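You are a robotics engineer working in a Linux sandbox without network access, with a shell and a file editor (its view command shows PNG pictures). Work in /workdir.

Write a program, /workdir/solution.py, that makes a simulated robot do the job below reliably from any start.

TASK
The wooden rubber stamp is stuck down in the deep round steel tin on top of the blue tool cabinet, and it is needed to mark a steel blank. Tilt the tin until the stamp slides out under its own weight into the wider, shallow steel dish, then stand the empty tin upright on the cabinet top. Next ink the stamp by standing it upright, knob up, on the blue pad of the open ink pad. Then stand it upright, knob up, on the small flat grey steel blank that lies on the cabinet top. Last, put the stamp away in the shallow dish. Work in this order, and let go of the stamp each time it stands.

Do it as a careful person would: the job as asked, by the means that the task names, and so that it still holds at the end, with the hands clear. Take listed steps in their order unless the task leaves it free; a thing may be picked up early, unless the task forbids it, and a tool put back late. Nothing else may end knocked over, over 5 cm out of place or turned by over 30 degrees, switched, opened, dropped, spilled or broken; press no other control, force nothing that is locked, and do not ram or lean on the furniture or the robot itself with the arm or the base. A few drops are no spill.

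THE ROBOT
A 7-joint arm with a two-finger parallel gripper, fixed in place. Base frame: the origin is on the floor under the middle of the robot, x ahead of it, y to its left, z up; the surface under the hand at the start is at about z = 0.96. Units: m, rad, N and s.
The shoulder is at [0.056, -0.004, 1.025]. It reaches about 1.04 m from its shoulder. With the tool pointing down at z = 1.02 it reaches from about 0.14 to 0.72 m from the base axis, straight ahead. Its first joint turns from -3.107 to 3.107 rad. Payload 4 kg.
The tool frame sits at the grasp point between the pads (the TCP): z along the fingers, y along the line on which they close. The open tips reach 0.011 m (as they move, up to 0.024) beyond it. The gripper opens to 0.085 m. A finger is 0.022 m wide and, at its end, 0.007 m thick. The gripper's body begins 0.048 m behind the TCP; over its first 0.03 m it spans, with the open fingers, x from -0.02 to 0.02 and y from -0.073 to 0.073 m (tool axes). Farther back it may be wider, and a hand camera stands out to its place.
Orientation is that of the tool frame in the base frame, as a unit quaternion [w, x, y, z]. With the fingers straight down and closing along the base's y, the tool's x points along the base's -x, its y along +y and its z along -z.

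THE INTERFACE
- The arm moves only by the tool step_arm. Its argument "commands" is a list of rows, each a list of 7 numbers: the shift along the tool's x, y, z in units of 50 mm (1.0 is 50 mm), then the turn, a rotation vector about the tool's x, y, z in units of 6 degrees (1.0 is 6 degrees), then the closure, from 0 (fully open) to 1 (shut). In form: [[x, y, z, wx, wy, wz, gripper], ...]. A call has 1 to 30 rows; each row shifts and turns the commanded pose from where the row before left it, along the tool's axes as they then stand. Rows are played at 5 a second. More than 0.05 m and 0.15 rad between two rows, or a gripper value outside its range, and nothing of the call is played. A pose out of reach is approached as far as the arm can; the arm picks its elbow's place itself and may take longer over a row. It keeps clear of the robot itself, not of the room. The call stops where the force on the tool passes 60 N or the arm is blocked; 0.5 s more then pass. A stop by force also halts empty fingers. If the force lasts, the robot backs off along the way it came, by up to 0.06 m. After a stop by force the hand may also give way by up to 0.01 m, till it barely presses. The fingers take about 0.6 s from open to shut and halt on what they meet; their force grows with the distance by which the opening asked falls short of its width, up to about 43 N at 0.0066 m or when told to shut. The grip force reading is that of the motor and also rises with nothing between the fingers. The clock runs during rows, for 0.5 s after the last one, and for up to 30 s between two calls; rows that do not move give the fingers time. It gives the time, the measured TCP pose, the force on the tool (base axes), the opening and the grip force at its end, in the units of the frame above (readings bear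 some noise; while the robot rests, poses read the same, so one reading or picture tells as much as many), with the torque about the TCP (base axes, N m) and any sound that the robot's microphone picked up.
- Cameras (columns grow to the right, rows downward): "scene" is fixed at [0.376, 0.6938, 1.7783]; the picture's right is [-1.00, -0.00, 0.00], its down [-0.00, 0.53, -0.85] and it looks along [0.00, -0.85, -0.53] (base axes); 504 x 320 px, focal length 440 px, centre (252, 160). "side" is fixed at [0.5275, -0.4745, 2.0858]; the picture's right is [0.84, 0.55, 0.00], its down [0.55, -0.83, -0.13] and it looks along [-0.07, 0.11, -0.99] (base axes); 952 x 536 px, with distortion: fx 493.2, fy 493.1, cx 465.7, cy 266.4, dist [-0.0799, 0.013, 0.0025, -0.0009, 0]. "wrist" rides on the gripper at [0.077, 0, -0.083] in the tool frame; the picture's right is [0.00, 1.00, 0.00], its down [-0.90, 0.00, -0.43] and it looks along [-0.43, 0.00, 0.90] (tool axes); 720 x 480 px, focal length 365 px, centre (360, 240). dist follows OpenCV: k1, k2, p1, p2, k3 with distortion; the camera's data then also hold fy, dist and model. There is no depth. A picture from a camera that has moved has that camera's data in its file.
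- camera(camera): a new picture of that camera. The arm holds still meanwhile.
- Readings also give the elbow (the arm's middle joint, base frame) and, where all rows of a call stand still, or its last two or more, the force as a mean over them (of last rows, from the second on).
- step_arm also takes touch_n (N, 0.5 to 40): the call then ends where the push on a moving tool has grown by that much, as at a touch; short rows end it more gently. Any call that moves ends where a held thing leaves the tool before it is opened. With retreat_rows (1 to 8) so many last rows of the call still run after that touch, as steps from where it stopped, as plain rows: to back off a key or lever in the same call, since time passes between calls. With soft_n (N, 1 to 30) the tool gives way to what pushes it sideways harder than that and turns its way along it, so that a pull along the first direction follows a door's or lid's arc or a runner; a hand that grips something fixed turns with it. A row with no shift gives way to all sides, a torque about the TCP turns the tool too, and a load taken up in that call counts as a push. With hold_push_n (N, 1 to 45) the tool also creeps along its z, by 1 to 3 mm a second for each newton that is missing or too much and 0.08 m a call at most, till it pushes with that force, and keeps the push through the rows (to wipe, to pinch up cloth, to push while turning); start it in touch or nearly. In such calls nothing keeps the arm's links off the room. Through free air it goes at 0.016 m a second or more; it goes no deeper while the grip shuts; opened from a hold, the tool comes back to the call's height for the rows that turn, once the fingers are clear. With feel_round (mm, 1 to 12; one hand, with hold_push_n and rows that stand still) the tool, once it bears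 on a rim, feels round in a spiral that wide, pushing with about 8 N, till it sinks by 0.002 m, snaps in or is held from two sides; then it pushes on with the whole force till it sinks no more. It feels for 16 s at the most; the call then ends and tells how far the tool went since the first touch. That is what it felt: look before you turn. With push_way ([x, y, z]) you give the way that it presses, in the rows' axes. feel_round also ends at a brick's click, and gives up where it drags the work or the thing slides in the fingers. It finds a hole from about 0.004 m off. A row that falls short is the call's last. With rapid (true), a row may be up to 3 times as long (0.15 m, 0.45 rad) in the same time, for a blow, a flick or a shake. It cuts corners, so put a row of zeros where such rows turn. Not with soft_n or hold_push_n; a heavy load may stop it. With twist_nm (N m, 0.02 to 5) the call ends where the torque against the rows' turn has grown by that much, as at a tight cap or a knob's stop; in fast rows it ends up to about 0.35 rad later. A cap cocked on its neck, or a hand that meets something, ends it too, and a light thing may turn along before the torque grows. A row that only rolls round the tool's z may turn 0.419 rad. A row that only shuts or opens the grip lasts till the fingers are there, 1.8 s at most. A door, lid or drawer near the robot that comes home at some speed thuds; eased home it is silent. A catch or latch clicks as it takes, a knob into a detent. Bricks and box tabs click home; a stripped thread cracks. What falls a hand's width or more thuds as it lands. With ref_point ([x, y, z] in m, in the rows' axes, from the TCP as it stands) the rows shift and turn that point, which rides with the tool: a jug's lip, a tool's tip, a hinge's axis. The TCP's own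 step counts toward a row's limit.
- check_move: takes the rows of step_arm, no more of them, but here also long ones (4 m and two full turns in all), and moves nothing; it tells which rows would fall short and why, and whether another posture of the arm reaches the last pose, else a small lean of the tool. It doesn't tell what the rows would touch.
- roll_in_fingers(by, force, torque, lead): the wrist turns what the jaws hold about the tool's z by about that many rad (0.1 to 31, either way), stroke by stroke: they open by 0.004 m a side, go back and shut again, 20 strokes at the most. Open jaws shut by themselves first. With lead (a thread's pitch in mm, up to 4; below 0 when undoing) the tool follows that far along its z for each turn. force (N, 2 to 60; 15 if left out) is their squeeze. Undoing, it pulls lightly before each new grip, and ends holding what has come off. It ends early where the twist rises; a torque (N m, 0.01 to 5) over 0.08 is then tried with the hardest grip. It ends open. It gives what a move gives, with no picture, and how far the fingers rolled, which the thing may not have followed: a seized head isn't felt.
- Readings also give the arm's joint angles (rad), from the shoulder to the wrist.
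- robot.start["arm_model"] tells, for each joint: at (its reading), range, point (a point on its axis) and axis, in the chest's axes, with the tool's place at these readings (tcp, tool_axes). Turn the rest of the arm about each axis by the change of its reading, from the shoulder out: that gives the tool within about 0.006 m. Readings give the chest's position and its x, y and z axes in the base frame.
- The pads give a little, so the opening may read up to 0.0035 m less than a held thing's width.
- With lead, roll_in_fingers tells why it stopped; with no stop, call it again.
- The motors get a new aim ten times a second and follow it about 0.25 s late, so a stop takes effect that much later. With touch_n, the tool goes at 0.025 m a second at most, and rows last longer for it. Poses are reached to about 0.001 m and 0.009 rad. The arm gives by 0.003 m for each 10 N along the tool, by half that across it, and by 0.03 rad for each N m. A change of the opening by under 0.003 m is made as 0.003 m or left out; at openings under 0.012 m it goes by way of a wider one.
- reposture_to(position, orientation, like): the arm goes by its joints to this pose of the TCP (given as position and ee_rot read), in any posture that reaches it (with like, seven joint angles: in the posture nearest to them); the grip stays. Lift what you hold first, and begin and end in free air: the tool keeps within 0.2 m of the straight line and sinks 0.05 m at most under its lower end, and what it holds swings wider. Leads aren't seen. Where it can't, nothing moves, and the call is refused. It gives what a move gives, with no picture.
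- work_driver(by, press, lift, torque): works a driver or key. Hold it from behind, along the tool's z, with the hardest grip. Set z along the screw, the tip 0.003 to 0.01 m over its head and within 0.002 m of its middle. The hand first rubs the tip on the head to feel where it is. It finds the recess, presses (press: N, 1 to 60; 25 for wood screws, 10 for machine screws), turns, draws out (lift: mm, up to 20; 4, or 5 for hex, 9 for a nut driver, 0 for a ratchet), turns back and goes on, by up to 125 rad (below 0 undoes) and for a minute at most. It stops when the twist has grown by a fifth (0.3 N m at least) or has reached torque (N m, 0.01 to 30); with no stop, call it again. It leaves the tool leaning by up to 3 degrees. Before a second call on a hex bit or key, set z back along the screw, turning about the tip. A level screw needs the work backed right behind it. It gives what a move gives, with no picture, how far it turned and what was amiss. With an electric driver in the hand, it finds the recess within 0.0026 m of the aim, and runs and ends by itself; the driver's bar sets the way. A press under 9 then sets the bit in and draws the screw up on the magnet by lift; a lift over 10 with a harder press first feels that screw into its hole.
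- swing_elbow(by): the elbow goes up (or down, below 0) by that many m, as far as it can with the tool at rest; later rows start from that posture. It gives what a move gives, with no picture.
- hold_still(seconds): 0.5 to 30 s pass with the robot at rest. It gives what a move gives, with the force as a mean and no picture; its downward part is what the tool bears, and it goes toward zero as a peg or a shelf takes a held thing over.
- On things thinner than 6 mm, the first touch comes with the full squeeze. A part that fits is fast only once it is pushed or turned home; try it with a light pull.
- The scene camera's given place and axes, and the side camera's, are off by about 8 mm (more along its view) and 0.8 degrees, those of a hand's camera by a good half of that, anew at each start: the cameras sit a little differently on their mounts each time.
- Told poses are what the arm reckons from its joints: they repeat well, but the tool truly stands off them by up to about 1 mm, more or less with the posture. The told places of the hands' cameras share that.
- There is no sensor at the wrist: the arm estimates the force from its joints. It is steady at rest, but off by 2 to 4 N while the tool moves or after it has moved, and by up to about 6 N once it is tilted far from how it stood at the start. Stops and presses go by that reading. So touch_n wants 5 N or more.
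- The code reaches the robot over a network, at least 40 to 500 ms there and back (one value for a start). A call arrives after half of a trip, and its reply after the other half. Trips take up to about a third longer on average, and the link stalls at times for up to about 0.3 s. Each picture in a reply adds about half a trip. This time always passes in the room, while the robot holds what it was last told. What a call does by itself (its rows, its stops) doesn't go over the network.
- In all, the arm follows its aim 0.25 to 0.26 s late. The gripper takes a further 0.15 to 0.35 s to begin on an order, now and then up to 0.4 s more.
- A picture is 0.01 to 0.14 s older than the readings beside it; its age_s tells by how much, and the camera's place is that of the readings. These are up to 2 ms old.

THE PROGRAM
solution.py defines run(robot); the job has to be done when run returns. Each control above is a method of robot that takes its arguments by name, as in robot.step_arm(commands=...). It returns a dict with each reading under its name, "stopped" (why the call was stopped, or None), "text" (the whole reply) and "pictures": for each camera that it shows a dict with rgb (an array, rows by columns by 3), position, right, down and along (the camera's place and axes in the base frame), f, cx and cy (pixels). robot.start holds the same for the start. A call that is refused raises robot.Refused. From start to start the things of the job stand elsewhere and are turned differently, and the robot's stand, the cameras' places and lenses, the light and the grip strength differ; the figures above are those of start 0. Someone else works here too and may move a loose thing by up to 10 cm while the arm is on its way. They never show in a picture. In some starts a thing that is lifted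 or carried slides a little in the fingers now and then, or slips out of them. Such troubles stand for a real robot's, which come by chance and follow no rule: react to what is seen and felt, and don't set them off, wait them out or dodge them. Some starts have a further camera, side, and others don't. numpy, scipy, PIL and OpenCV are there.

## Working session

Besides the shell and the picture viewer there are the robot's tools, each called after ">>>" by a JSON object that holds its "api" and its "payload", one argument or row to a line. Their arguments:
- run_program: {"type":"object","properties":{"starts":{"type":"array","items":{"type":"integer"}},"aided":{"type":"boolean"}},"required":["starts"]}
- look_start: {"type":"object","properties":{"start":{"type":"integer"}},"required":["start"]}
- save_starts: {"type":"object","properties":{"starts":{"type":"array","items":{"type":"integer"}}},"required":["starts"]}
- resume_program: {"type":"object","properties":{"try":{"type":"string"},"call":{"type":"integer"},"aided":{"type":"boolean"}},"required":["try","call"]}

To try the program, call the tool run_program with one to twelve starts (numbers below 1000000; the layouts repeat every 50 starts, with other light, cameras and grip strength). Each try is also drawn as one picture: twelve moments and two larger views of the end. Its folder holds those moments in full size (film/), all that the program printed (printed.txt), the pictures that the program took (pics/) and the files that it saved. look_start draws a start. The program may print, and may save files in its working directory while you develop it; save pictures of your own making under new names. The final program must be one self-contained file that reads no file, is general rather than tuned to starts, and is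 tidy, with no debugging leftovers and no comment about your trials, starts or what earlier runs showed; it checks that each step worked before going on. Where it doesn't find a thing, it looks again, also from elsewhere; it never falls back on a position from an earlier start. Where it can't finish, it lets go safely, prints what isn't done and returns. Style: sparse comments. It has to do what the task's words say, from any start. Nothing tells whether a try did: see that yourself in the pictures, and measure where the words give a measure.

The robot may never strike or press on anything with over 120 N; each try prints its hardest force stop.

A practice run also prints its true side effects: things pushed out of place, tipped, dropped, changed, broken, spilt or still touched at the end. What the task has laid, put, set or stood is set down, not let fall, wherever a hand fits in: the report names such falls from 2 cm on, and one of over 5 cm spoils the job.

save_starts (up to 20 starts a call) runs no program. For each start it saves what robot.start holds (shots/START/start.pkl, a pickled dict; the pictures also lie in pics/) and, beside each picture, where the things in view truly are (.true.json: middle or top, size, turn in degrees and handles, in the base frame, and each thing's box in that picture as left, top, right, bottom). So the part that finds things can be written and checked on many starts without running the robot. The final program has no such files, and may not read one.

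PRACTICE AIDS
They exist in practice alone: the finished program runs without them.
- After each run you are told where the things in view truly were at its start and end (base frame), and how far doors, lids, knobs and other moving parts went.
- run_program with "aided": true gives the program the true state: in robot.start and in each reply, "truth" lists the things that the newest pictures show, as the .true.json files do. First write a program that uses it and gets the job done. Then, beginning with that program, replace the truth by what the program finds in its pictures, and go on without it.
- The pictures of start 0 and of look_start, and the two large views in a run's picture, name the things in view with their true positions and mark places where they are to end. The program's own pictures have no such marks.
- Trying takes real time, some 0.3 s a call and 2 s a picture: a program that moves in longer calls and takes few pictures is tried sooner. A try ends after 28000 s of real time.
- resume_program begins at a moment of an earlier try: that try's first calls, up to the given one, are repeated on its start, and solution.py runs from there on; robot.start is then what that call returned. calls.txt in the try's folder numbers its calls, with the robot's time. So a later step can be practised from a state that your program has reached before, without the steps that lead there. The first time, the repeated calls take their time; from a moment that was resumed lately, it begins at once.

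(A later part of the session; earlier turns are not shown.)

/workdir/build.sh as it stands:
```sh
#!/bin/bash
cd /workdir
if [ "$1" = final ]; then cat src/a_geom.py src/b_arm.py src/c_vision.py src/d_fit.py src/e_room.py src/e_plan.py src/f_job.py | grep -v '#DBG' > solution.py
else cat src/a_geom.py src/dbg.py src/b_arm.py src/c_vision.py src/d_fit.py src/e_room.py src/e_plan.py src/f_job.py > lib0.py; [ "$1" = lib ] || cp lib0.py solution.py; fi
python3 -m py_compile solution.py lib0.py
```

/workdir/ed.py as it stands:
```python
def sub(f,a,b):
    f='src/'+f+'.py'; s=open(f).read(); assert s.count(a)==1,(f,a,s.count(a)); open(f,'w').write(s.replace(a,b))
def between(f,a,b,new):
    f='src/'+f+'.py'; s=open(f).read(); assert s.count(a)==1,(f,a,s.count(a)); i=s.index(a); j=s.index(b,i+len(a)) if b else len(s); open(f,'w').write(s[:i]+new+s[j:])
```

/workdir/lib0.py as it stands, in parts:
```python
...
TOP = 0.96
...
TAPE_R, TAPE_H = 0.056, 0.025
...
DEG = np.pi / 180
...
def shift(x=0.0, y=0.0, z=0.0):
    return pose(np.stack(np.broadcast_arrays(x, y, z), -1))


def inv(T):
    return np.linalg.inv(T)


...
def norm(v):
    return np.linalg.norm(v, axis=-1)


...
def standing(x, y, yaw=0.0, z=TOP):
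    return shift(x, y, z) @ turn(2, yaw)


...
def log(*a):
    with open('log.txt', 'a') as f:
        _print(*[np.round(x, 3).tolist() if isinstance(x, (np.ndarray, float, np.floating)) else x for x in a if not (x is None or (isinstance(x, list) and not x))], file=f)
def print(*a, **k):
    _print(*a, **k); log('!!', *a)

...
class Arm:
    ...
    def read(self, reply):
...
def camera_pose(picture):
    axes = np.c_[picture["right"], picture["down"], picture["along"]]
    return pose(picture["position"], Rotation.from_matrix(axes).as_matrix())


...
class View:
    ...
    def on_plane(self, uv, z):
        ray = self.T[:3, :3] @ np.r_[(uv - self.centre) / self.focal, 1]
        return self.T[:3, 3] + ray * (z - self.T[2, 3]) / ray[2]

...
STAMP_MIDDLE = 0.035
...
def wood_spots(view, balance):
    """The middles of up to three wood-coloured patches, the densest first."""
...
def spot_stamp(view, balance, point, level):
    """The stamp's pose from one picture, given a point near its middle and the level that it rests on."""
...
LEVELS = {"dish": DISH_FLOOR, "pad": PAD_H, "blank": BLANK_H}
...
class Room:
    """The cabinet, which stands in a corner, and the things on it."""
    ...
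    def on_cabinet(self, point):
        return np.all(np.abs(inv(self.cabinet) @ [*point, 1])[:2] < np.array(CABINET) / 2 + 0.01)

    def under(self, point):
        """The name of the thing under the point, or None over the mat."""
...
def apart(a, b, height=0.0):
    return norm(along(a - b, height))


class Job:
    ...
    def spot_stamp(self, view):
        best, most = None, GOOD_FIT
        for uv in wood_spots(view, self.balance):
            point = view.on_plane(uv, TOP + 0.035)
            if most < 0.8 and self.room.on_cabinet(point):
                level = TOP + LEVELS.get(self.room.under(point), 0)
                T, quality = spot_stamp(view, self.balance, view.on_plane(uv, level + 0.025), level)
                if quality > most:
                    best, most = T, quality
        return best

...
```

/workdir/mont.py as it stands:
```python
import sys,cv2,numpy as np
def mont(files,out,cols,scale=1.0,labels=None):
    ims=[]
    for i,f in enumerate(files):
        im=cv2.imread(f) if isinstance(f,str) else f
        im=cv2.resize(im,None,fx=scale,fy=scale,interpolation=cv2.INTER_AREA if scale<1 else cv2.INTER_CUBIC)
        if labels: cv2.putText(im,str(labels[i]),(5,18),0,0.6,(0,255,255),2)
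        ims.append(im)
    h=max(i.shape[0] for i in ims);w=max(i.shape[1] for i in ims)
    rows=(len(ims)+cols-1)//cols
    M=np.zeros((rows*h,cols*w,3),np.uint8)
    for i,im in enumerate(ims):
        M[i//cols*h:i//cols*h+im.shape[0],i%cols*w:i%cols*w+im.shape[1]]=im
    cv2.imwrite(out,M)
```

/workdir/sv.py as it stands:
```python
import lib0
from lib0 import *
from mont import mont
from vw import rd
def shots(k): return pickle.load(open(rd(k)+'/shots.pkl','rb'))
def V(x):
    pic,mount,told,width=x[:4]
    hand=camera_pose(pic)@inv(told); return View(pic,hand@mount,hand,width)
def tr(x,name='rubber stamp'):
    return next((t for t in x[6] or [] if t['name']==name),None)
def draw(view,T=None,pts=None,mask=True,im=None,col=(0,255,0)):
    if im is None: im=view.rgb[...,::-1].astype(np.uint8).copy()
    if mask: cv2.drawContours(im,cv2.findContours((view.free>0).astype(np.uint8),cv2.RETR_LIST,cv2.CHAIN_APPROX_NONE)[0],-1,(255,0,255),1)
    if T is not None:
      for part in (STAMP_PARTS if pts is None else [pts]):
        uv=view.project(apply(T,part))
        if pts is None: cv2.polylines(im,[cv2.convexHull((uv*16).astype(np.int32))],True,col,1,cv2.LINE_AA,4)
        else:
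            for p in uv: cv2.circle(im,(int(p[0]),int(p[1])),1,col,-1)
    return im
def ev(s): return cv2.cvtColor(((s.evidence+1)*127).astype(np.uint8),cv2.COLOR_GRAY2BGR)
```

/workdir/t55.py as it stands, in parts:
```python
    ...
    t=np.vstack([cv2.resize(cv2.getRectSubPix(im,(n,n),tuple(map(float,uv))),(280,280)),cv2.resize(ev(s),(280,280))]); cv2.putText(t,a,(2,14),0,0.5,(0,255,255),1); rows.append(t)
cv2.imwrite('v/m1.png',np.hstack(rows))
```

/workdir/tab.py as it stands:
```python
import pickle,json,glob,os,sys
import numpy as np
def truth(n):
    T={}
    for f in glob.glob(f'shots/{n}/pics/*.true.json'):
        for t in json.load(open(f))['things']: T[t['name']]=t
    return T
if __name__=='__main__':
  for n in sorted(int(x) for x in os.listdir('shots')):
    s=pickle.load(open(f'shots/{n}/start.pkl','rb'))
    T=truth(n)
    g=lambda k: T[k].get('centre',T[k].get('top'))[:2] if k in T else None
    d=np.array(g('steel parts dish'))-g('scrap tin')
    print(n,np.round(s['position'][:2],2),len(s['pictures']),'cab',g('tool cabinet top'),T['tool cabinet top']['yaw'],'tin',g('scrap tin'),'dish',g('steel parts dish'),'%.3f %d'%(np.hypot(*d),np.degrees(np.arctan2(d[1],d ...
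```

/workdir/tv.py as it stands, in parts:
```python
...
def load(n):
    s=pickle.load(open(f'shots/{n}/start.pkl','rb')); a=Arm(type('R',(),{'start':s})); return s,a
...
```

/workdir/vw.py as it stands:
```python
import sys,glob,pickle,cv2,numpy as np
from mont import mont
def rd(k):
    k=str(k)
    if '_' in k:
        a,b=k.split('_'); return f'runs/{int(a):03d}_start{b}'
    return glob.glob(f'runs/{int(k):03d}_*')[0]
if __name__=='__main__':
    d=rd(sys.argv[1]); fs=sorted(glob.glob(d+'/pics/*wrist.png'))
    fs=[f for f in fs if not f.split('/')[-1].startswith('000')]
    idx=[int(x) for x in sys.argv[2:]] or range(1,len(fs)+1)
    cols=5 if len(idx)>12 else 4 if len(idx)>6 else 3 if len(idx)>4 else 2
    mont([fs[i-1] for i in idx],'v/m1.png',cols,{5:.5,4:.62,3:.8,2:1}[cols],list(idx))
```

```bash
cd /workdir && export OMP_NUM_THREADS=1 OPENBLAS_NUM_THREADS=1 && cat > t58.py <<'E'
import sys,glob,pickle,numpy as np,lib0,libF1
from lib0 import *
from tab import truth
lib0.log=libF1.log=lambda *a:None
def one(d):
    out=[]; S=pickle.load(open(d+'/shots.pkl','rb')); n=int(d.split('start')[1]); known=truth(n%50); c=known['tool cabinet top']
    for i,x in enumerate(S):
        for t in x[6] or []: known[t['name']]=t
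        if x[4] is not None or x[3]<0.08 or i<1: continue
        hand=camera_pose(x[0])@inv(x[2]); r=[]; st=np.array(known['rubber stamp']['centre'])
        for M in (libF1,lib0):
            v=M.View(x[0],hand@x[1],hand,x[3]); room=M.Room(None,standing(*c['top'][:2],c['yaw']*DEG))
            for k,m in (('dish','steel parts dish'),('pad','ink pad'),('blank','short steel blank')):
                room.things[k]=standing(*known[m]['centre'][:2],known[m]['yaw']*DEG)@shift(0,-.036*(k=='pad'),0)
            best=(-1,None)
            for uv in M.wood_spots(v,x[7]):
                p=v.on_plane(uv,TOP+.035)
                if room.on_cabinet(p) and norm(p[:2]-st[:2])>0.11:
                    level=TOP+LEVELS.get(room.under(p),0); T,q=M.spot_stamp(v,x[7],v.on_plane(uv,level+.025),level)
                    if q>best[0]: best=(q,room.under(p),uv)
            r.append(best)
        if r[0][0]>-1 or r[1][0]>-1: out.append((f'{int(d[5:8])}_{n}:{i+1}',r))
    return out
if __name__=='__main__':
    from multiprocessing import Pool
    ds=sorted(sum((glob.glob(f'runs/{int(r):03d}_*') for r in sys.argv[1:]),[]))
    with Pool(2) as P: R=sum(P.map(one,ds,1),[])
    A=np.array([[r[0][0],r[1][0]] for _,r in R]); print(len(A),(A>0.5).sum(0),(A>0.4).sum(0))
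    for k,r in R:
        if max(r[0][0],r[1][0])>0.45: print(k,'%.2f %.2f'%(r[0][0],r[1][0]),*r[1][1:])
E
time timeout 570 python3 t58.py 26 27
```

```text
67 [15 10] [35 33]
26_414:23 0.40 0.63 None [719 143]
26_414:34 0.48 0.47 None [620 158]
26_414:38 0.53 0.51 None [631  63]
26_439:3 0.51 0.51 None [60 67]
26_439:32 0.47 0.46 None [667 293]
26_440:25 0.45 0.43 None [638 240]
26_440:29 0.54 0.43 None [681 169]
26_442:25 0.47 0.44 None [658 312]
26_442:29 0.45 0.47 None [693 312]
26_443:14 0.00 0.48 None [ 0 35]
26_443:35 0.52 0.45 None [650  84]
26_444:30 0.55 0.53 None [423  42]
26_444:34 0.54 0.51 None [679 303]
26_444:38 0.50 0.57 None [719 241]
26_445:19 0.48 0.46 None [230  90]
26_448:17 0.00 0.46 None [65 91]
26_448:21 0.46 0.44 None [76 93]
26_449:14 0.58 0.39 None [719 282]
26_449:19 0.65 0.40 None [719 281]
26_449:30 0.49 0.45 None [669 207]
27_441:15 0.52 0.53 None [ 0 39]
27_514:30 0.48 0.47 None [615 146]
27_514:34 0.54 0.52 None [636  59]
27_523:29 0.51 0.48 None [631  72]
27_526:2 0.49 0.48 None [236  82]
27_526:14 0.56 0.57 None [539  62]
27_526:34 0.46 0.42 None [651 174]
27_540:2 0.48 0.47 None [232  91]
27_540:36 0.50 0.44 None [660 170]
27_540:40 0.48 0.46 None [692 247]
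27_549:25 0.47 0.43 None [669 255]
27_564:34 0.54 0.51 None [632  62]
real	1m37.281s
user	3m4.992s
sys	0m3.071s
```

```bash
cd /workdir && cat > t59.py <<'E'
from sv import *
import sys
rows=[]
for a in sys.argv[1:]:
    k,i,u,w=a.split(':'); x=shots(k)[int(i)-1]; v=V(x); im=draw(v,mask=False); cv2.circle(im,(int(u),int(w)),14,(0,0,255),2)
    t=cv2.resize(im,(420,280)); cv2.putText(t,a,(2,274),0,0.5,(0,255,255),1); rows.append(t)
cv2.imwrite('v/m1.png',np.vstack([np.hstack(rows[:4]),np.hstack(rows[4:])]))
E
python3 t59.py 26_414:23:719:143 26_414:38:631:63 26_439:3:60:67 26_444:30:423:42 26_444:38:719:241 27_441:15:0:39 27_526:14:539:62 26_443:14:0:35
```

```text
(no output)
```

View /workdir/v/m1.png

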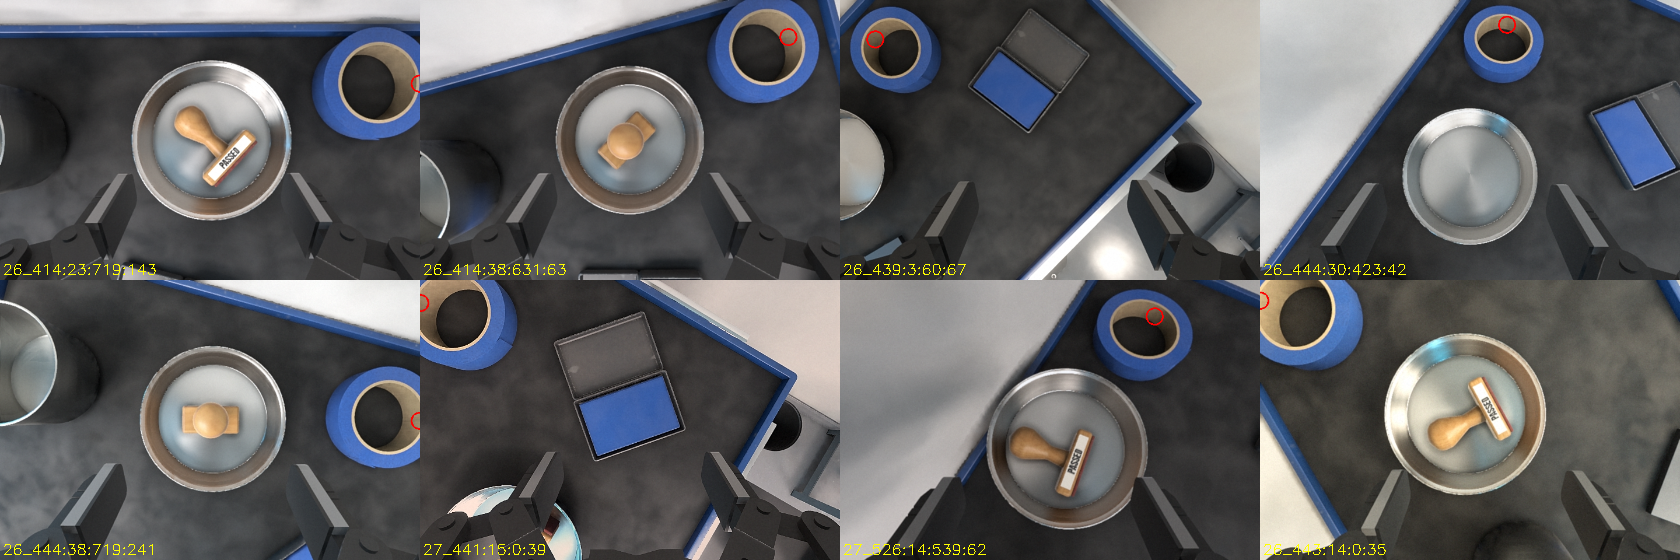

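```bash
cd /workdir && export OMP_NUM_THREADS=1 OPENBLAS_NUM_THREADS=1 && python3 - <<'E'
from ed import *
sub('f_job','''level + 0.025), level)
                if quality > most:''','''level + 0.025), level)
                if "tape" in self.things and apart(T, self.things["tape"], STAMP_MIDDLE) < TAPE_R + 0.014:
                    quality -= 0.2  # the tape's cardboard core has the colour of wood too
                if quality > most:''')
import glob,re
v=[]
for f in sorted(glob.glob('runs/02[1-7]_*/log.txt')):
    s=open(f).read().split('STEP pour')[0]
    m=max(float(x) for x in re.findall(r'find tape \[.*\] \S+ (\S+)',s)); v.append((round(m,2),f[5:-8]))
print(len(v),sorted(v)[:8])
E
./build.sh lib; cat > t60.py <<'E'
import sys,glob,pickle,numpy as np,lib0
from lib0 import *
from tab import truth
lib0.log=lambda *a:None
def one(d):
    out=[]; S=pickle.load(open(d+'/shots.pkl','rb')); n=int(d.split('start')[1]); known=truth(n%50); c=known['tool cabinet top']
    for x in S:
        for t in x[6] or []:
            if t['name']=='masking tape': known[t['name']]=t
    for i,x in enumerate(S):
        for t in x[6] or []: known[t['name']]=t
        if x[4] is not None or x[3]<0.08 or i<1: continue
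        hand=camera_pose(x[0])@inv(x[2]); st=np.array(known['rubber stamp']['centre'])
        v=View(x[0],hand@x[1],hand,x[3]); room=Room(None,standing(*c['top'][:2],c['yaw']*DEG))
        for k,m in (('dish','steel parts dish'),('pad','ink pad'),('blank','short steel blank'),('tape','masking tape')):
            room.things[k]=standing(*known[m]['centre'][:2],known[m]['yaw']*DEG)@shift(0,-.036*(k=='pad'),0)
        for uv in wood_spots(v,x[7]):
            p=v.on_plane(uv,TOP+.035)
            if room.on_cabinet(p) and norm(p[:2]-st[:2])>0.11:
                level=TOP+LEVELS.get(room.under(p),0); T,q=spot_stamp(v,x[7],v.on_plane(uv,level+.025),level)
                out.append((f'{int(d[5:8])}_{n}:{i+1}',q,apart(T,room.things['tape'],STAMP_MIDDLE),room.under(p)))
    return out
if __name__=='__main__':
    from multiprocessing import Pool
    ds=sorted(sum((glob.glob(f'runs/{int(r):03d}_*') for r in sys.argv[1:]),[]))
    with Pool(2) as P: R=sum(P.map(one,ds,1),[])
    print(len(R),'near tape',np.percentile([r[1] for r in R if r[2]<.07],[50,90,100]).round(2),np.percentile([r[2] for r in R if r[2]<.12],[50,90,100]).round(3))
    print([(r[0],round(r[1],2),round(r[2],3),r[3]) for r in R if r[2]>=.07 and r[1]>0.3])
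E
time timeout 560 python3 t60.py 26 27 16 15
```

```text
159 near tape [0.38 0.52 0.66] [0.036 0.041 0.071]
[]Traceback (most recent call last):
  File "<stdin>", line 11, in <module>
ValueError: max() iterable argument is empty

real	2m0.256s
user	3m48.227s
sys	0m4.018s
```

```bash
cd /workdir && grep -n -B3 -A3 'cardboard' src/f_job.py && python3 - <<'E'
import glob,re
v=[]
for f in sorted(glob.glob('runs/02[1-7]_*/log.txt')+glob.glob('runs/01[3-9]_*/log.txt')):
    s=open(f).read().split('STEP pour')[0]
    m=max([float(x) for x in re.findall(r'find tape \[.*\] \S+ (\S+)',s)] or [9]); v.append((round(m,2),f[5:-8]))
print(len(v),sorted(v)[:8])
E
./build.sh final && cp solution.py solution_final2.py && awk 'length>120' solution.py | wc -l && grep -c -E 'DBG|log\(|pickle|open\(' solution.py; grep -n -E 'DBG|log\(|pickle|open\(' solution.py; python3 -m pyflakes solution.py 2>&1 | head; wc -l solution.py; grep -n '#' solution.py
```

```text
221-                level = TOP + LEVELS.get(self.room.under(point), 0)
222-                T, quality = spot_stamp(view, self.balance, view.on_plane(uv, level + 0.025), level)
223-                if "tape" in self.things and apart(T, self.things["tape"], STAMP_MIDDLE) < TAPE_R + 0.014:
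224:                    quality -= 0.2  # the tape's cardboard core has the colour of wood too
225-                if quality > most:
226-                    best, most = T, quality
227-        return best
123 [(0.92, '018_start114'), (0.93, '013_start14'), (0.93, '014_start14'), (0.93, '014_start37'), (0.93, '017_start114'), (0.93, '026_start414'), (0.93, '027_start414'), (0.93, '027_start526')]
0
2
271:    gx, gy = slopes(np.log(rgb + 15), 0.8)
368:    red = np.mean([np.log(v.rgb[..., 0] + 15) for v in views], 0)
python3.13: No module named pyflakes
1666 solution.py
27:# ---------------------------------------------------------------- geometry
114:# ---------------------------------------------------------------- the arm
153:        self.low[[3, 5]] = 0.2, 0.0  # neither elbow nor wrist is to straighten
249:# ---------------------------------------------------------------- pictures
468:    sheen = 3.0 if name == "pad" and near is not None and reach < 0.01 else 1.0  # it pales when seen from low down
507:# ---------------------------------------------------------------- the stamp and the held tin
575:        # Brown reflections in the dish's wall are darker than the wood, so dark parts count for less.
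718:        # The floor's faint edge only tells the mouth from the bottom.
759:# ---------------------------------------------------------------- free room and ways through it
930:# ---------------------------------------------------------------- plans
1207:# ---------------------------------------------------------------- the job
1233:    # moving
1311:    # looking
1422:                    quality -= 0.2  # the tape's cardboard core has the colour of wood too
1456:    # the tin
1567:    # the stamp
1625:    # the whole
```

>>> {"api": "run_program", "payload": {
  "starts": [601,603,607,611,614,618,622,627,633,637,641,646]
}}

```text
start 601: the program ran to its end; ended at 239 s after 103 calls; force stops 0; side effects: none; picture: runs/028_start601/film.png
truly, at the start (base frame, m): scrap tin middle [0.6, -0.1, 0.997], turned -90.0 degrees; steel parts dish middle [0.59, -0.25, 0.981], turned -90.0 degrees; tool cabinet top top [0.526, -0.32, 0.96], turned -90.0 degrees; rubber stamp middle [0.6, -0.1, 1.003], turned -90.0 degrees; ink pad middle [0.436, -0.559, 0.968], turned 119.0 degrees; short steel blank middle [0.422, -0.195, 0.964], turned -136.0 degrees; top tool cabinet drawer middle [0.427, -0.32, 0.872], slid to 0.0 (shut 0.0, open 0.375)
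truly, at the end (base frame, m): scrap tin middle [0.602, -0.084, 0.997], turned -91.0 degrees; steel parts dish middle [0.59, -0.25, 0.981], turned -90.0 degrees; tool cabinet top top [0.526, -0.32, 0.96], turned -90.0 degrees; rubber stamp middle [0.588, -0.25, 1.013], turned -120.0 degrees; ink pad middle [0.436, -0.559, 0.968], turned 120.0 degrees; short steel blank middle [0.422, -0.195, 0.964], turned -136.0 degrees; masking tape middle [0.66, -0.45, 0.972], turned -90.0 degrees; top tool cabinet drawer middle [0.427, -0.32, 0.872], slid to 0.0 (shut 0.0, open 0.375); second tool cabinet drawer middle [0.427, -0.32, 0.779], slid to 0.0 (shut 0.0, open 0.375)
truly, parts that move: top tool cabinet drawer slides from 0 (shut) to 375 (open) mm: 0 at the start, 0 to 0 on the way, 0 at the end; second tool cabinet drawer slides from 0 (shut) to 375 (open) mm: 0 at the start, 0 to 0 on the way, 0 at the end; third tool cabinet drawer slides from 0 (shut) to 375 (open) mm: 0 at the start, 0 to 0 on the way, 0 at the end
Done.

start 603: the program ran to its end; ended at 431 s after 152 calls; force stops 0; side effects: none; picture: runs/028_start603/film.png
truly, at the start (base frame, m): scrap tin middle [0.6, -0.215, 0.997], turned -90.0 degrees; steel parts dish middle [0.59, -0.365, 0.981], turned -90.0 degrees; tool cabinet top top [0.526, -0.37, 0.96], turned -90.0 degrees; rubber stamp middle [0.6, -0.215, 1.003], turned -90.0 degrees; ink pad middle [0.497, -0.572, 0.968], turned 139.0 degrees; short steel blank middle [0.36, -0.131, 0.964], turned -28.0 degrees
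truly, at the end (base frame, m): scrap tin middle [0.599, -0.145, 0.997], turned -66.0 degrees; steel parts dish middle [0.59, -0.365, 0.981], turned -90.0 degrees; tool cabinet top top [0.526, -0.37, 0.96], turned -90.0 degrees; rubber stamp middle [0.589, -0.363, 1.013], turned -45.0 degrees; ink pad middle [0.497, -0.572, 0.968], turned 139.0 degrees; short steel blank middle [0.36, -0.131, 0.964], turned -28.0 degrees; masking tape middle [0.66, -0.565, 0.972], turned -90.0 degrees; top tool cabinet drawer middle [0.427, -0.37, 0.872], slid to 0.0 (shut 0.0, open 0.375); second tool cabinet drawer middle [0.427, -0.37, 0.779], slid to 0.0 (shut 0.0, open 0.375)
truly, parts that move: top tool cabinet drawer slides from 0 (shut) to 375 (open) mm: 0 at the start, 0 to 0 on the way, 0 at the end; second tool cabinet drawer slides from 0 (shut) to 375 (open) mm: 0 at the start, 0 to 0 on the way, 0 at the end; third tool cabinet drawer slides from 0 (shut) to 375 (open) mm: 0 at the start, 0 to 0 on the way, 0 at the end; fourth tool cabinet drawer slides from 0 (shut) to 375 (open) mm: 0 at the start, 0 to 0 on the way, 0 at the end
the stamp has slipped out of the fingers
Done.

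start 607: the program ran to its end; ended at 262 s after 102 calls; force stops 0; side effects: none; picture: runs/028_start607/film.png
truly, at the start (base frame, m): scrap tin middle [0.55, -0.157, 0.997], turned -90.0 degrees; steel parts dish middle [0.508, -0.317, 0.981], turned -17.0 degrees; tool cabinet top top [0.476, -0.42, 0.96], turned -90.0 degrees; rubber stamp middle [0.55, -0.157, 1.003], turned -90.0 degrees; ink pad middle [0.417, -0.56, 0.968], turned -148.0 degrees; short steel blank middle [0.352, -0.33, 0.964], turned -76.0 degrees; top tool cabinet drawer middle [0.377, -0.42, 0.872], slid to 0.0 (shut 0.0, open 0.375)
truly, at the end (base frame, m): scrap tin middle [0.571, -0.186, 0.997], turned -96.0 degrees; steel parts dish middle [0.508, -0.317, 0.981], turned -17.0 degrees; tool cabinet top top [0.476, -0.42, 0.96], turned -90.0 degrees; rubber stamp middle [0.508, -0.317, 1.013], turned 119.0 degrees; ink pad middle [0.417, -0.56, 0.968], turned -148.0 degrees; short steel blank middle [0.352, -0.33, 0.964], turned -76.0 degrees; masking tape middle [0.61, -0.507, 0.972], turned -90.0 degrees; top tool cabinet drawer middle [0.377, -0.42, 0.872], slid to 0.0 (shut 0.0, open 0.375); second tool cabinet drawer middle [0.377, -0.42, 0.779], slid to 0.0 (shut 0.0, open 0.375)
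truly, parts that move: top tool cabinet drawer slides from 0 (shut) to 375 (open) mm: 0 at the start, 0 to 0 on the way, 0 at the end; second tool cabinet drawer slides from 0 (shut) to 375 (open) mm: 0 at the start, 0 to 0 on the way, 0 at the end; third tool cabinet drawer slides from 0 (shut) to 375 (open) mm: 0 at the start, 0 to 0 on the way, 0 at the end
Done.

start 611: the program ran to its end; ended at 346 s after 142 calls; force stops 0; side effects: none; picture: runs/028_start611/film.png
truly, at the start (base frame, m): scrap tin middle [0.55, -0.185, 0.997], turned -90.0 degrees; steel parts dish middle [0.586, -0.36, 0.981], turned 6.0 degrees; tool cabinet top top [0.476, -0.32, 0.96], turned -90.0 degrees; rubber stamp middle [0.55, -0.185, 1.003], turned -90.0 degrees; ink pad middle [0.367, -0.502, 0.968], turned 137.0 degrees; short steel blank middle [0.294, -0.098, 0.964], turned 99.0 degrees
truly, at the end (base frame, m): scrap tin middle [0.552, -0.154, 0.997], turned -83.0 degrees; steel parts dish middle [0.586, -0.36, 0.981], turned 6.0 degrees; tool cabinet top top [0.476, -0.32, 0.96], turned -90.0 degrees; rubber stamp middle [0.585, -0.362, 1.013], turned 106.0 degrees; ink pad middle [0.367, -0.502, 0.968], turned 137.0 degrees; short steel blank middle [0.294, -0.098, 0.964], turned 99.0 degrees; masking tape middle [0.61, -0.535, 0.972], turned -90.0 degrees; top tool cabinet drawer middle [0.377, -0.32, 0.872], slid to 0.0 (shut 0.0, open 0.375); second tool cabinet drawer middle [0.377, -0.32, 0.779], slid to 0.0 (shut 0.0, open 0.375)
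truly, parts that move: top tool cabinet drawer slides from 0 (shut) to 375 (open) mm: 0 at the start, 0 to 0 on the way, 0 at the end; second tool cabinet drawer slides from 0 (shut) to 375 (open) mm: 0 at the start, 0 to 0 on the way, 0 at the end; third tool cabinet drawer slides from 0 (shut) to 375 (open) mm: 0 at the start, 0 to 0 on the way, 0 at the end; fourth tool cabinet drawer slides from 0 (shut) to 375 (open) mm: 0 at the start, 0 to 0 on the way, 0 at the end
the stamp has slipped out of the fingers
Done.

start 614: the program ran to its end; ended at 334 s after 130 calls; force stops 0; side effects: none; picture: runs/028_start614/film.png
truly, at the start (base frame, m): scrap tin middle [0.578, -0.31, 0.997], turned -90.0 degrees; steel parts dish middle [0.58, -0.49, 0.981], turned -67.0 degrees; tool cabinet top top [0.476, -0.42, 0.96], turned -90.0 degrees; rubber stamp middle [0.578, -0.31, 1.003], turned -90.0 degrees; ink pad middle [0.372, -0.445, 0.968], turned -15.0 degrees; short steel blank middle [0.32, -0.185, 0.964], turned -70.0 degrees
truly, at the end (base frame, m): scrap tin middle [0.575, -0.251, 0.997], turned -61.0 degrees; steel parts dish middle [0.58, -0.49, 0.981], turned -67.0 degrees; tool cabinet top top [0.476, -0.42, 0.96], turned -90.0 degrees; rubber stamp middle [0.578, -0.489, 1.013], turned 135.0 degrees; ink pad middle [0.372, -0.445, 0.968], turned -15.0 degrees; short steel blank middle [0.32, -0.185, 0.964], turned -70.0 degrees; masking tape middle [0.638, -0.66, 0.972], turned -90.0 degrees; top tool cabinet drawer middle [0.377, -0.42, 0.872], slid to 0.0 (shut 0.0, open 0.375); second tool cabinet drawer middle [0.377, -0.42, 0.779], slid to 0.0 (shut 0.0, open 0.375)
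truly, parts that move: top tool cabinet drawer slides from 0 (shut) to 375 (open) mm: 0 at the start, 0 to 0 on the way, 0 at the end; second tool cabinet drawer slides from 0 (shut) to 375 (open) mm: 0 at the start, 0 to 0 on the way, 0 at the end; third tool cabinet drawer slides from 0 (shut) to 375 (open) mm: 0 at the start, 0 to 0 on the way, 0 at the end; fourth tool cabinet drawer slides from 0 (shut) to 375 (open) mm: 0 at the start, 0 to 0 on the way, 0 at the end
Done.

start 618: the program ran to its end; ended at 351 s after 129 calls; force stops 0; side effects: none; picture: runs/028_start618/film.png
truly, at the start (base frame, m): scrap tin middle [0.55, -0.145, 0.997], turned -90.0 degrees; steel parts dish middle [0.411, -0.395, 0.981], turned -74.0 degrees; tool cabinet top top [0.476, -0.42, 0.96], turned -90.0 degrees; rubber stamp middle [0.55, -0.142, 1.003], turned -90.0 degrees; ink pad middle [0.403, -0.638, 0.968], turned 138.0 degrees; short steel blank middle [0.419, -0.219, 0.964], turned 17.0 degrees; top tool cabinet drawer middle [0.377, -0.42, 0.872], slid to 0.0 (shut 0.0, open 0.375)
truly, at the end (base frame, m): scrap tin middle [0.603, -0.18, 0.997], turned -80.0 degrees; steel parts dish middle [0.411, -0.395, 0.981], turned -74.0 degrees; tool cabinet top top [0.476, -0.42, 0.96], turned -90.0 degrees; rubber stamp middle [0.413, -0.394, 1.013], turned -164.0 degrees; ink pad middle [0.403, -0.638, 0.968], turned 138.0 degrees; short steel blank middle [0.419, -0.219, 0.964], turned 17.0 degrees; masking tape middle [0.61, -0.491, 0.972], turned -90.0 degrees; top tool cabinet drawer middle [0.377, -0.42, 0.872], slid to 0.0 (shut 0.0, open 0.375); second tool cabinet drawer middle [0.377, -0.42, 0.779], slid to 0.0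 (shut 0.0, open 0.375)
truly, parts that move: top tool cabinet drawer slides from 0 (shut) to 375 (open) mm: 0 at the start, 0 to 0 on the way, 0 at the end; second tool cabinet drawer slides from 0 (shut) to 375 (open) mm: 0 at the start, 0 to 0 on the way, 0 at the end; third tool cabinet drawer slides from 0 (shut) to 375 (open) mm: 0 at the start, 0 to 0 on the way, 0 at the end; fourth tool cabinet drawer slides from 0 (shut) to 375 (open) mm: 0 at the start, 0 to 0 on the way, 0 at the end
the tin has slipped out of the fingers
Done.

start 622: the program ran to its end; ended at 272 s after 106 calls; force stops 0; side effects: none; picture: runs/028_start622/film.png
truly, at the start (base frame, m): scrap tin middle [0.55, -0.153, 0.997], turned -90.0 degrees; steel parts dish middle [0.54, -0.303, 0.981], turned -90.0 degrees; tool cabinet top top [0.476, -0.42, 0.96], turned -90.0 degrees; rubber stamp middle [0.55, -0.153, 1.003], turned -90.0 degrees; ink pad middle [0.365, -0.453, 0.968], turned -19.0 degrees; short steel blank middle [0.354, -0.213, 0.964], turned 45.0 degrees; top tool cabinet drawer middle [0.377, -0.42, 0.872], slid to 0.0 (shut 0.0, open 0.375)
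truly, at the end (base frame, m): scrap tin middle [0.503, -0.441, 0.997], turned -92.0 degrees; steel parts dish middle [0.54, -0.303, 0.981], turned -90.0 degrees; tool cabinet top top [0.476, -0.42, 0.96], turned -90.0 degrees; rubber stamp middle [0.542, -0.303, 1.013], turned -120.0 degrees; ink pad middle [0.365, -0.453, 0.968], turned -19.0 degrees; short steel blank middle [0.354, -0.213, 0.964], turned 45.0 degrees; masking tape middle [0.61, -0.503, 0.972], turned -90.0 degrees; top tool cabinet drawer middle [0.377, -0.42, 0.872], slid to 0.0 (shut 0.0, open 0.375); second tool cabinet drawer middle [0.377, -0.42, 0.779], slid to 0.0 (shut 0.0, open 0.375)
truly, parts that move: top tool cabinet drawer slides from 0 (shut) to 375 (open) mm: 0 at the start, 0 to 0 on the way, 0 at the end; second tool cabinet drawer slides from 0 (shut) to 375 (open) mm: 0 at the start, 0 to 0 on the way, 0 at the end; third tool cabinet drawer slides from 0 (shut) to 375 (open) mm: 0 at the start, 0 to 0 on the way, 0 at the end
Done.

start 627: the program ran to its end; ended at 350 s after 128 calls; force stops 0; side effects: none; picture: runs/028_start627/film.png
truly, at the start (base frame, m): scrap tin middle [0.55, -0.129, 0.997], turned -90.0 degrees; steel parts dish middle [0.528, -0.311, 0.981], turned 92.0 degrees; tool cabinet top top [0.476, -0.37, 0.96], turned -90.0 degrees; rubber stamp middle [0.55, -0.129, 1.003], turned -90.0 degrees; ink pad middle [0.34, -0.548, 0.968], turned 77.0 degrees; short steel blank middle [0.326, -0.105, 0.964], turned -71.0 degrees
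truly, at the end (base frame, m): scrap tin middle [0.556, -0.126, 0.997], turned -93.0 degrees; steel parts dish middle [0.528, -0.311, 0.981], turned 92.0 degrees; tool cabinet top top [0.476, -0.37, 0.96], turned -90.0 degrees; rubber stamp middle [0.528, -0.311, 1.013], turned 90.0 degrees; ink pad middle [0.34, -0.548, 0.968], turned 77.0 degrees; short steel blank middle [0.326, -0.105, 0.964], turned -71.0 degrees; masking tape middle [0.61, -0.479, 0.972], turned -90.0 degrees; top tool cabinet drawer middle [0.377, -0.37, 0.872], slid to 0.0 (shut 0.0, open 0.375)
truly, parts that move: top tool cabinet drawer slides from 0 (shut) to 375 (open) mm: 0 at the start, 0 to 0 on the way, 0 at the end
Done.

start 633: the program ran to its end; ended at 257 s after 102 calls; force stops 0; side effects: none; picture: runs/028_start633/film.png
truly, at the start (base frame, m): scrap tin middle [0.6, -0.193, 0.997], turned -90.0 degrees; steel parts dish middle [0.59, -0.343, 0.981], turned -90.0 degrees; tool cabinet top top [0.526, -0.37, 0.96], turned -90.0 degrees; rubber stamp middle [0.6, -0.193, 1.003], turned -90.0 degrees; ink pad middle [0.414, -0.411, 0.968], turned 44.0 degrees; short steel blank middle [0.43, -0.239, 0.964], turned -2.0 degrees; top tool cabinet drawer middle [0.427, -0.37, 0.872], slid to 0.0 (shut 0.0, open 0.375)
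truly, at the end (base frame, m): scrap tin middle [0.605, -0.132, 0.997], turned -93.0 degrees; steel parts dish middle [0.59, -0.343, 0.981], turned -90.0 degrees; tool cabinet top top [0.526, -0.37, 0.96], turned -90.0 degrees; rubber stamp middle [0.586, -0.343, 1.013], turned -180.0 degrees; ink pad middle [0.414, -0.412, 0.968], turned 44.0 degrees; short steel blank middle [0.43, -0.239, 0.964], turned -2.0 degrees; masking tape middle [0.66, -0.543, 0.972], turned -90.0 degrees; top tool cabinet drawer middle [0.427, -0.37, 0.872], slid to 0.0 (shut 0.0, open 0.375); second tool cabinet drawer middle [0.427, -0.37, 0.779], slid to 0.0 (shut 0.0, open 0.375)
truly, parts that move: top tool cabinet drawer slides from 0 (shut) to 375 (open) mm: 0 at the start, 0 to 0 on the way, 0 at the end; second tool cabinet drawer slides from 0 (shut) to 375 (open) mm: 0 at the start, 0 to 0 on the way, 0 at the end; third tool cabinet drawer slides from 0 (shut) to 375 (open) mm: 0 at the start, 0 to 0 on the way, 0 at the end
Done.

start 637: the program ran to its end; ended at 306 s after 122 calls; force stops 0; side effects: none; picture: runs/028_start637/film.png
truly, at the start (base frame, m): scrap tin middle [0.6, -0.234, 0.997], turned -90.0 degrees; steel parts dish middle [0.539, -0.389, 0.981], turned 177.0 degrees; tool cabinet top top [0.526, -0.42, 0.96], turned -90.0 degrees; rubber stamp middle [0.6, -0.234, 1.003], turned -90.0 degrees; ink pad middle [0.45, -0.665, 0.968], turned -48.0 degrees; short steel blank middle [0.473, -0.191, 0.964], turned -84.0 degrees; top tool cabinet drawer middle [0.427, -0.42, 0.872], slid to 0.0 (shut 0.0, open 0.375)
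truly, at the end (base frame, m): scrap tin middle [0.628, -0.204, 0.997], turned -79.0 degrees; steel parts dish middle [0.539, -0.389, 0.981], turned 177.0 degrees; tool cabinet top top [0.526, -0.42, 0.96], turned -90.0 degrees; rubber stamp middle [0.538, -0.388, 1.013], turned 91.0 degrees; ink pad middle [0.45, -0.665, 0.968], turned -48.0 degrees; short steel blank middle [0.473, -0.191, 0.964], turned -84.0 degrees; top tool cabinet drawer middle [0.427, -0.42, 0.872], slid to 0.0 (shut 0.0, open 0.375); masking tape middle [0.66, -0.584, 0.972], turned -90.0 degrees
truly, parts that move: top tool cabinet drawer slides from 0 (shut) to 375 (open) mm: 0 at the start, 0 to 0 on the way, 0 at the end; second tool cabinet drawer slides from 0 (shut) to 375 (open) mm: 0 at the start, 0 to 0 on the way, 0 at the end
Done.

start 641: the program ran to its end; ended at 319 s after 122 calls; force stops 0; side effects: none; picture: runs/028_start641/film.png
truly, at the start (base frame, m): scrap tin middle [0.6, 0.228, 0.997], turned -90.0 degrees; steel parts dish middle [0.477, 0.065, 0.981], turned 1.0 degrees; tool cabinet top top [0.526, 0.08, 0.96], turned -90.0 degrees; rubber stamp middle [0.6, 0.228, 1.003], turned -90.0 degrees; ink pad middle [0.47, -0.145, 0.968], turned -131.0 degrees; short steel blank middle [0.356, 0.197, 0.964], turned -176.0 degrees; top tool cabinet drawer middle [0.427, 0.08, 0.872], slid to 0.0 (shut 0.0, open 0.375)
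truly, at the end (base frame, m): scrap tin middle [0.607, 0.228, 0.997], turned -87.0 degrees; steel parts dish middle [0.477, 0.065, 0.981], turned 1.0 degrees; tool cabinet top top [0.526, 0.08, 0.96], turned -90.0 degrees; rubber stamp middle [0.477, 0.066, 1.013], turned 165.0 degrees; ink pad middle [0.47, -0.145, 0.968], turned -131.0 degrees; short steel blank middle [0.356, 0.197, 0.964], turned -176.0 degrees; top tool cabinet drawer middle [0.427, 0.08, 0.872], slid to 0.0 (shut 0.0, open 0.375); masking tape middle [0.66, -0.122, 0.972], turned -90.0 degrees; second tool cabinet drawer middle [0.427, 0.08, 0.779], slid to 0.0 (shut 0.0, open 0.375)
truly, parts that move: top tool cabinet drawer slides from 0 (shut) to 375 (open) mm: 0 at the start, 0 to 0 on the way, 0 at the end; second tool cabinet drawer slides from 0 (shut) to 375 (open) mm: 0 at the start, 0 to 0 on the way, 0 at the end; third tool cabinet drawer slides from 0 (shut) to 375 (open) mm: 0 at the start, 0 to 0 on the way, 0 at the end; fourth tool cabinet drawer slides from 0 (shut) to 375 (open) mm: 0 at the start, 0 to 0 on the way, 0 at the end
the tin has slipped out of the fingers
Done.

start 646: the program ran to its end; ended at 274 s after 101 calls; force stops 0; side effects: none; picture: runs/028_start646/film.png
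truly, at the start (base frame, m): scrap tin middle [0.55, -0.09, 0.997], turned -90.0 degrees; steel parts dish middle [0.54, -0.24, 0.981], turned -90.0 degrees; tool cabinet top top [0.476, -0.32, 0.96], turned -90.0 degrees; rubber stamp middle [0.55, -0.09, 1.003], turned -90.0 degrees; ink pad middle [0.398, -0.517, 0.968], turned -35.0 degrees; short steel blank middle [0.35, -0.302, 0.964], turned -152.0 degrees; top tool cabinet drawer middle [0.377, -0.32, 0.872], slid to 0.0 (shut 0.0, open 0.375)
truly, at the end (base frame, m): scrap tin middle [0.552, -0.078, 0.997], turned -79.0 degrees; steel parts dish middle [0.54, -0.24, 0.981], turned -90.0 degrees; tool cabinet top top [0.476, -0.32, 0.96], turned -90.0 degrees; rubber stamp middle [0.54, -0.241, 1.013], turned -135.0 degrees; ink pad middle [0.398, -0.517, 0.968], turned -35.0 degrees; short steel blank middle [0.35, -0.302, 0.964], turned -152.0 degrees; masking tape middle [0.61, -0.44, 0.972], turned -90.0 degrees; top tool cabinet drawer middle [0.377, -0.32, 0.872], slid to 0.0 (shut 0.0, open 0.375); second tool cabinet drawer middle [0.377, -0.32, 0.779], slid to 0.0 (shut 0.0, open 0.375)
truly, parts that move: top tool cabinet drawer slides from 0 (shut) to 375 (open) mm: 0 at the start, 0 to 0 on the way, 0 at the end; second tool cabinet drawer slides from 0 (shut) to 375 (open) mm: 0 at the start, 0 to 0 on the way, 0 at the end; third tool cabinet drawer slides from 0 (shut) to 375 (open) mm: 0 at the start, 0 to 0 on the way, 0 at the end
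Done.
```

```bash
cd /workdir && python3 chk.py 28
```

```text
(no output)
```

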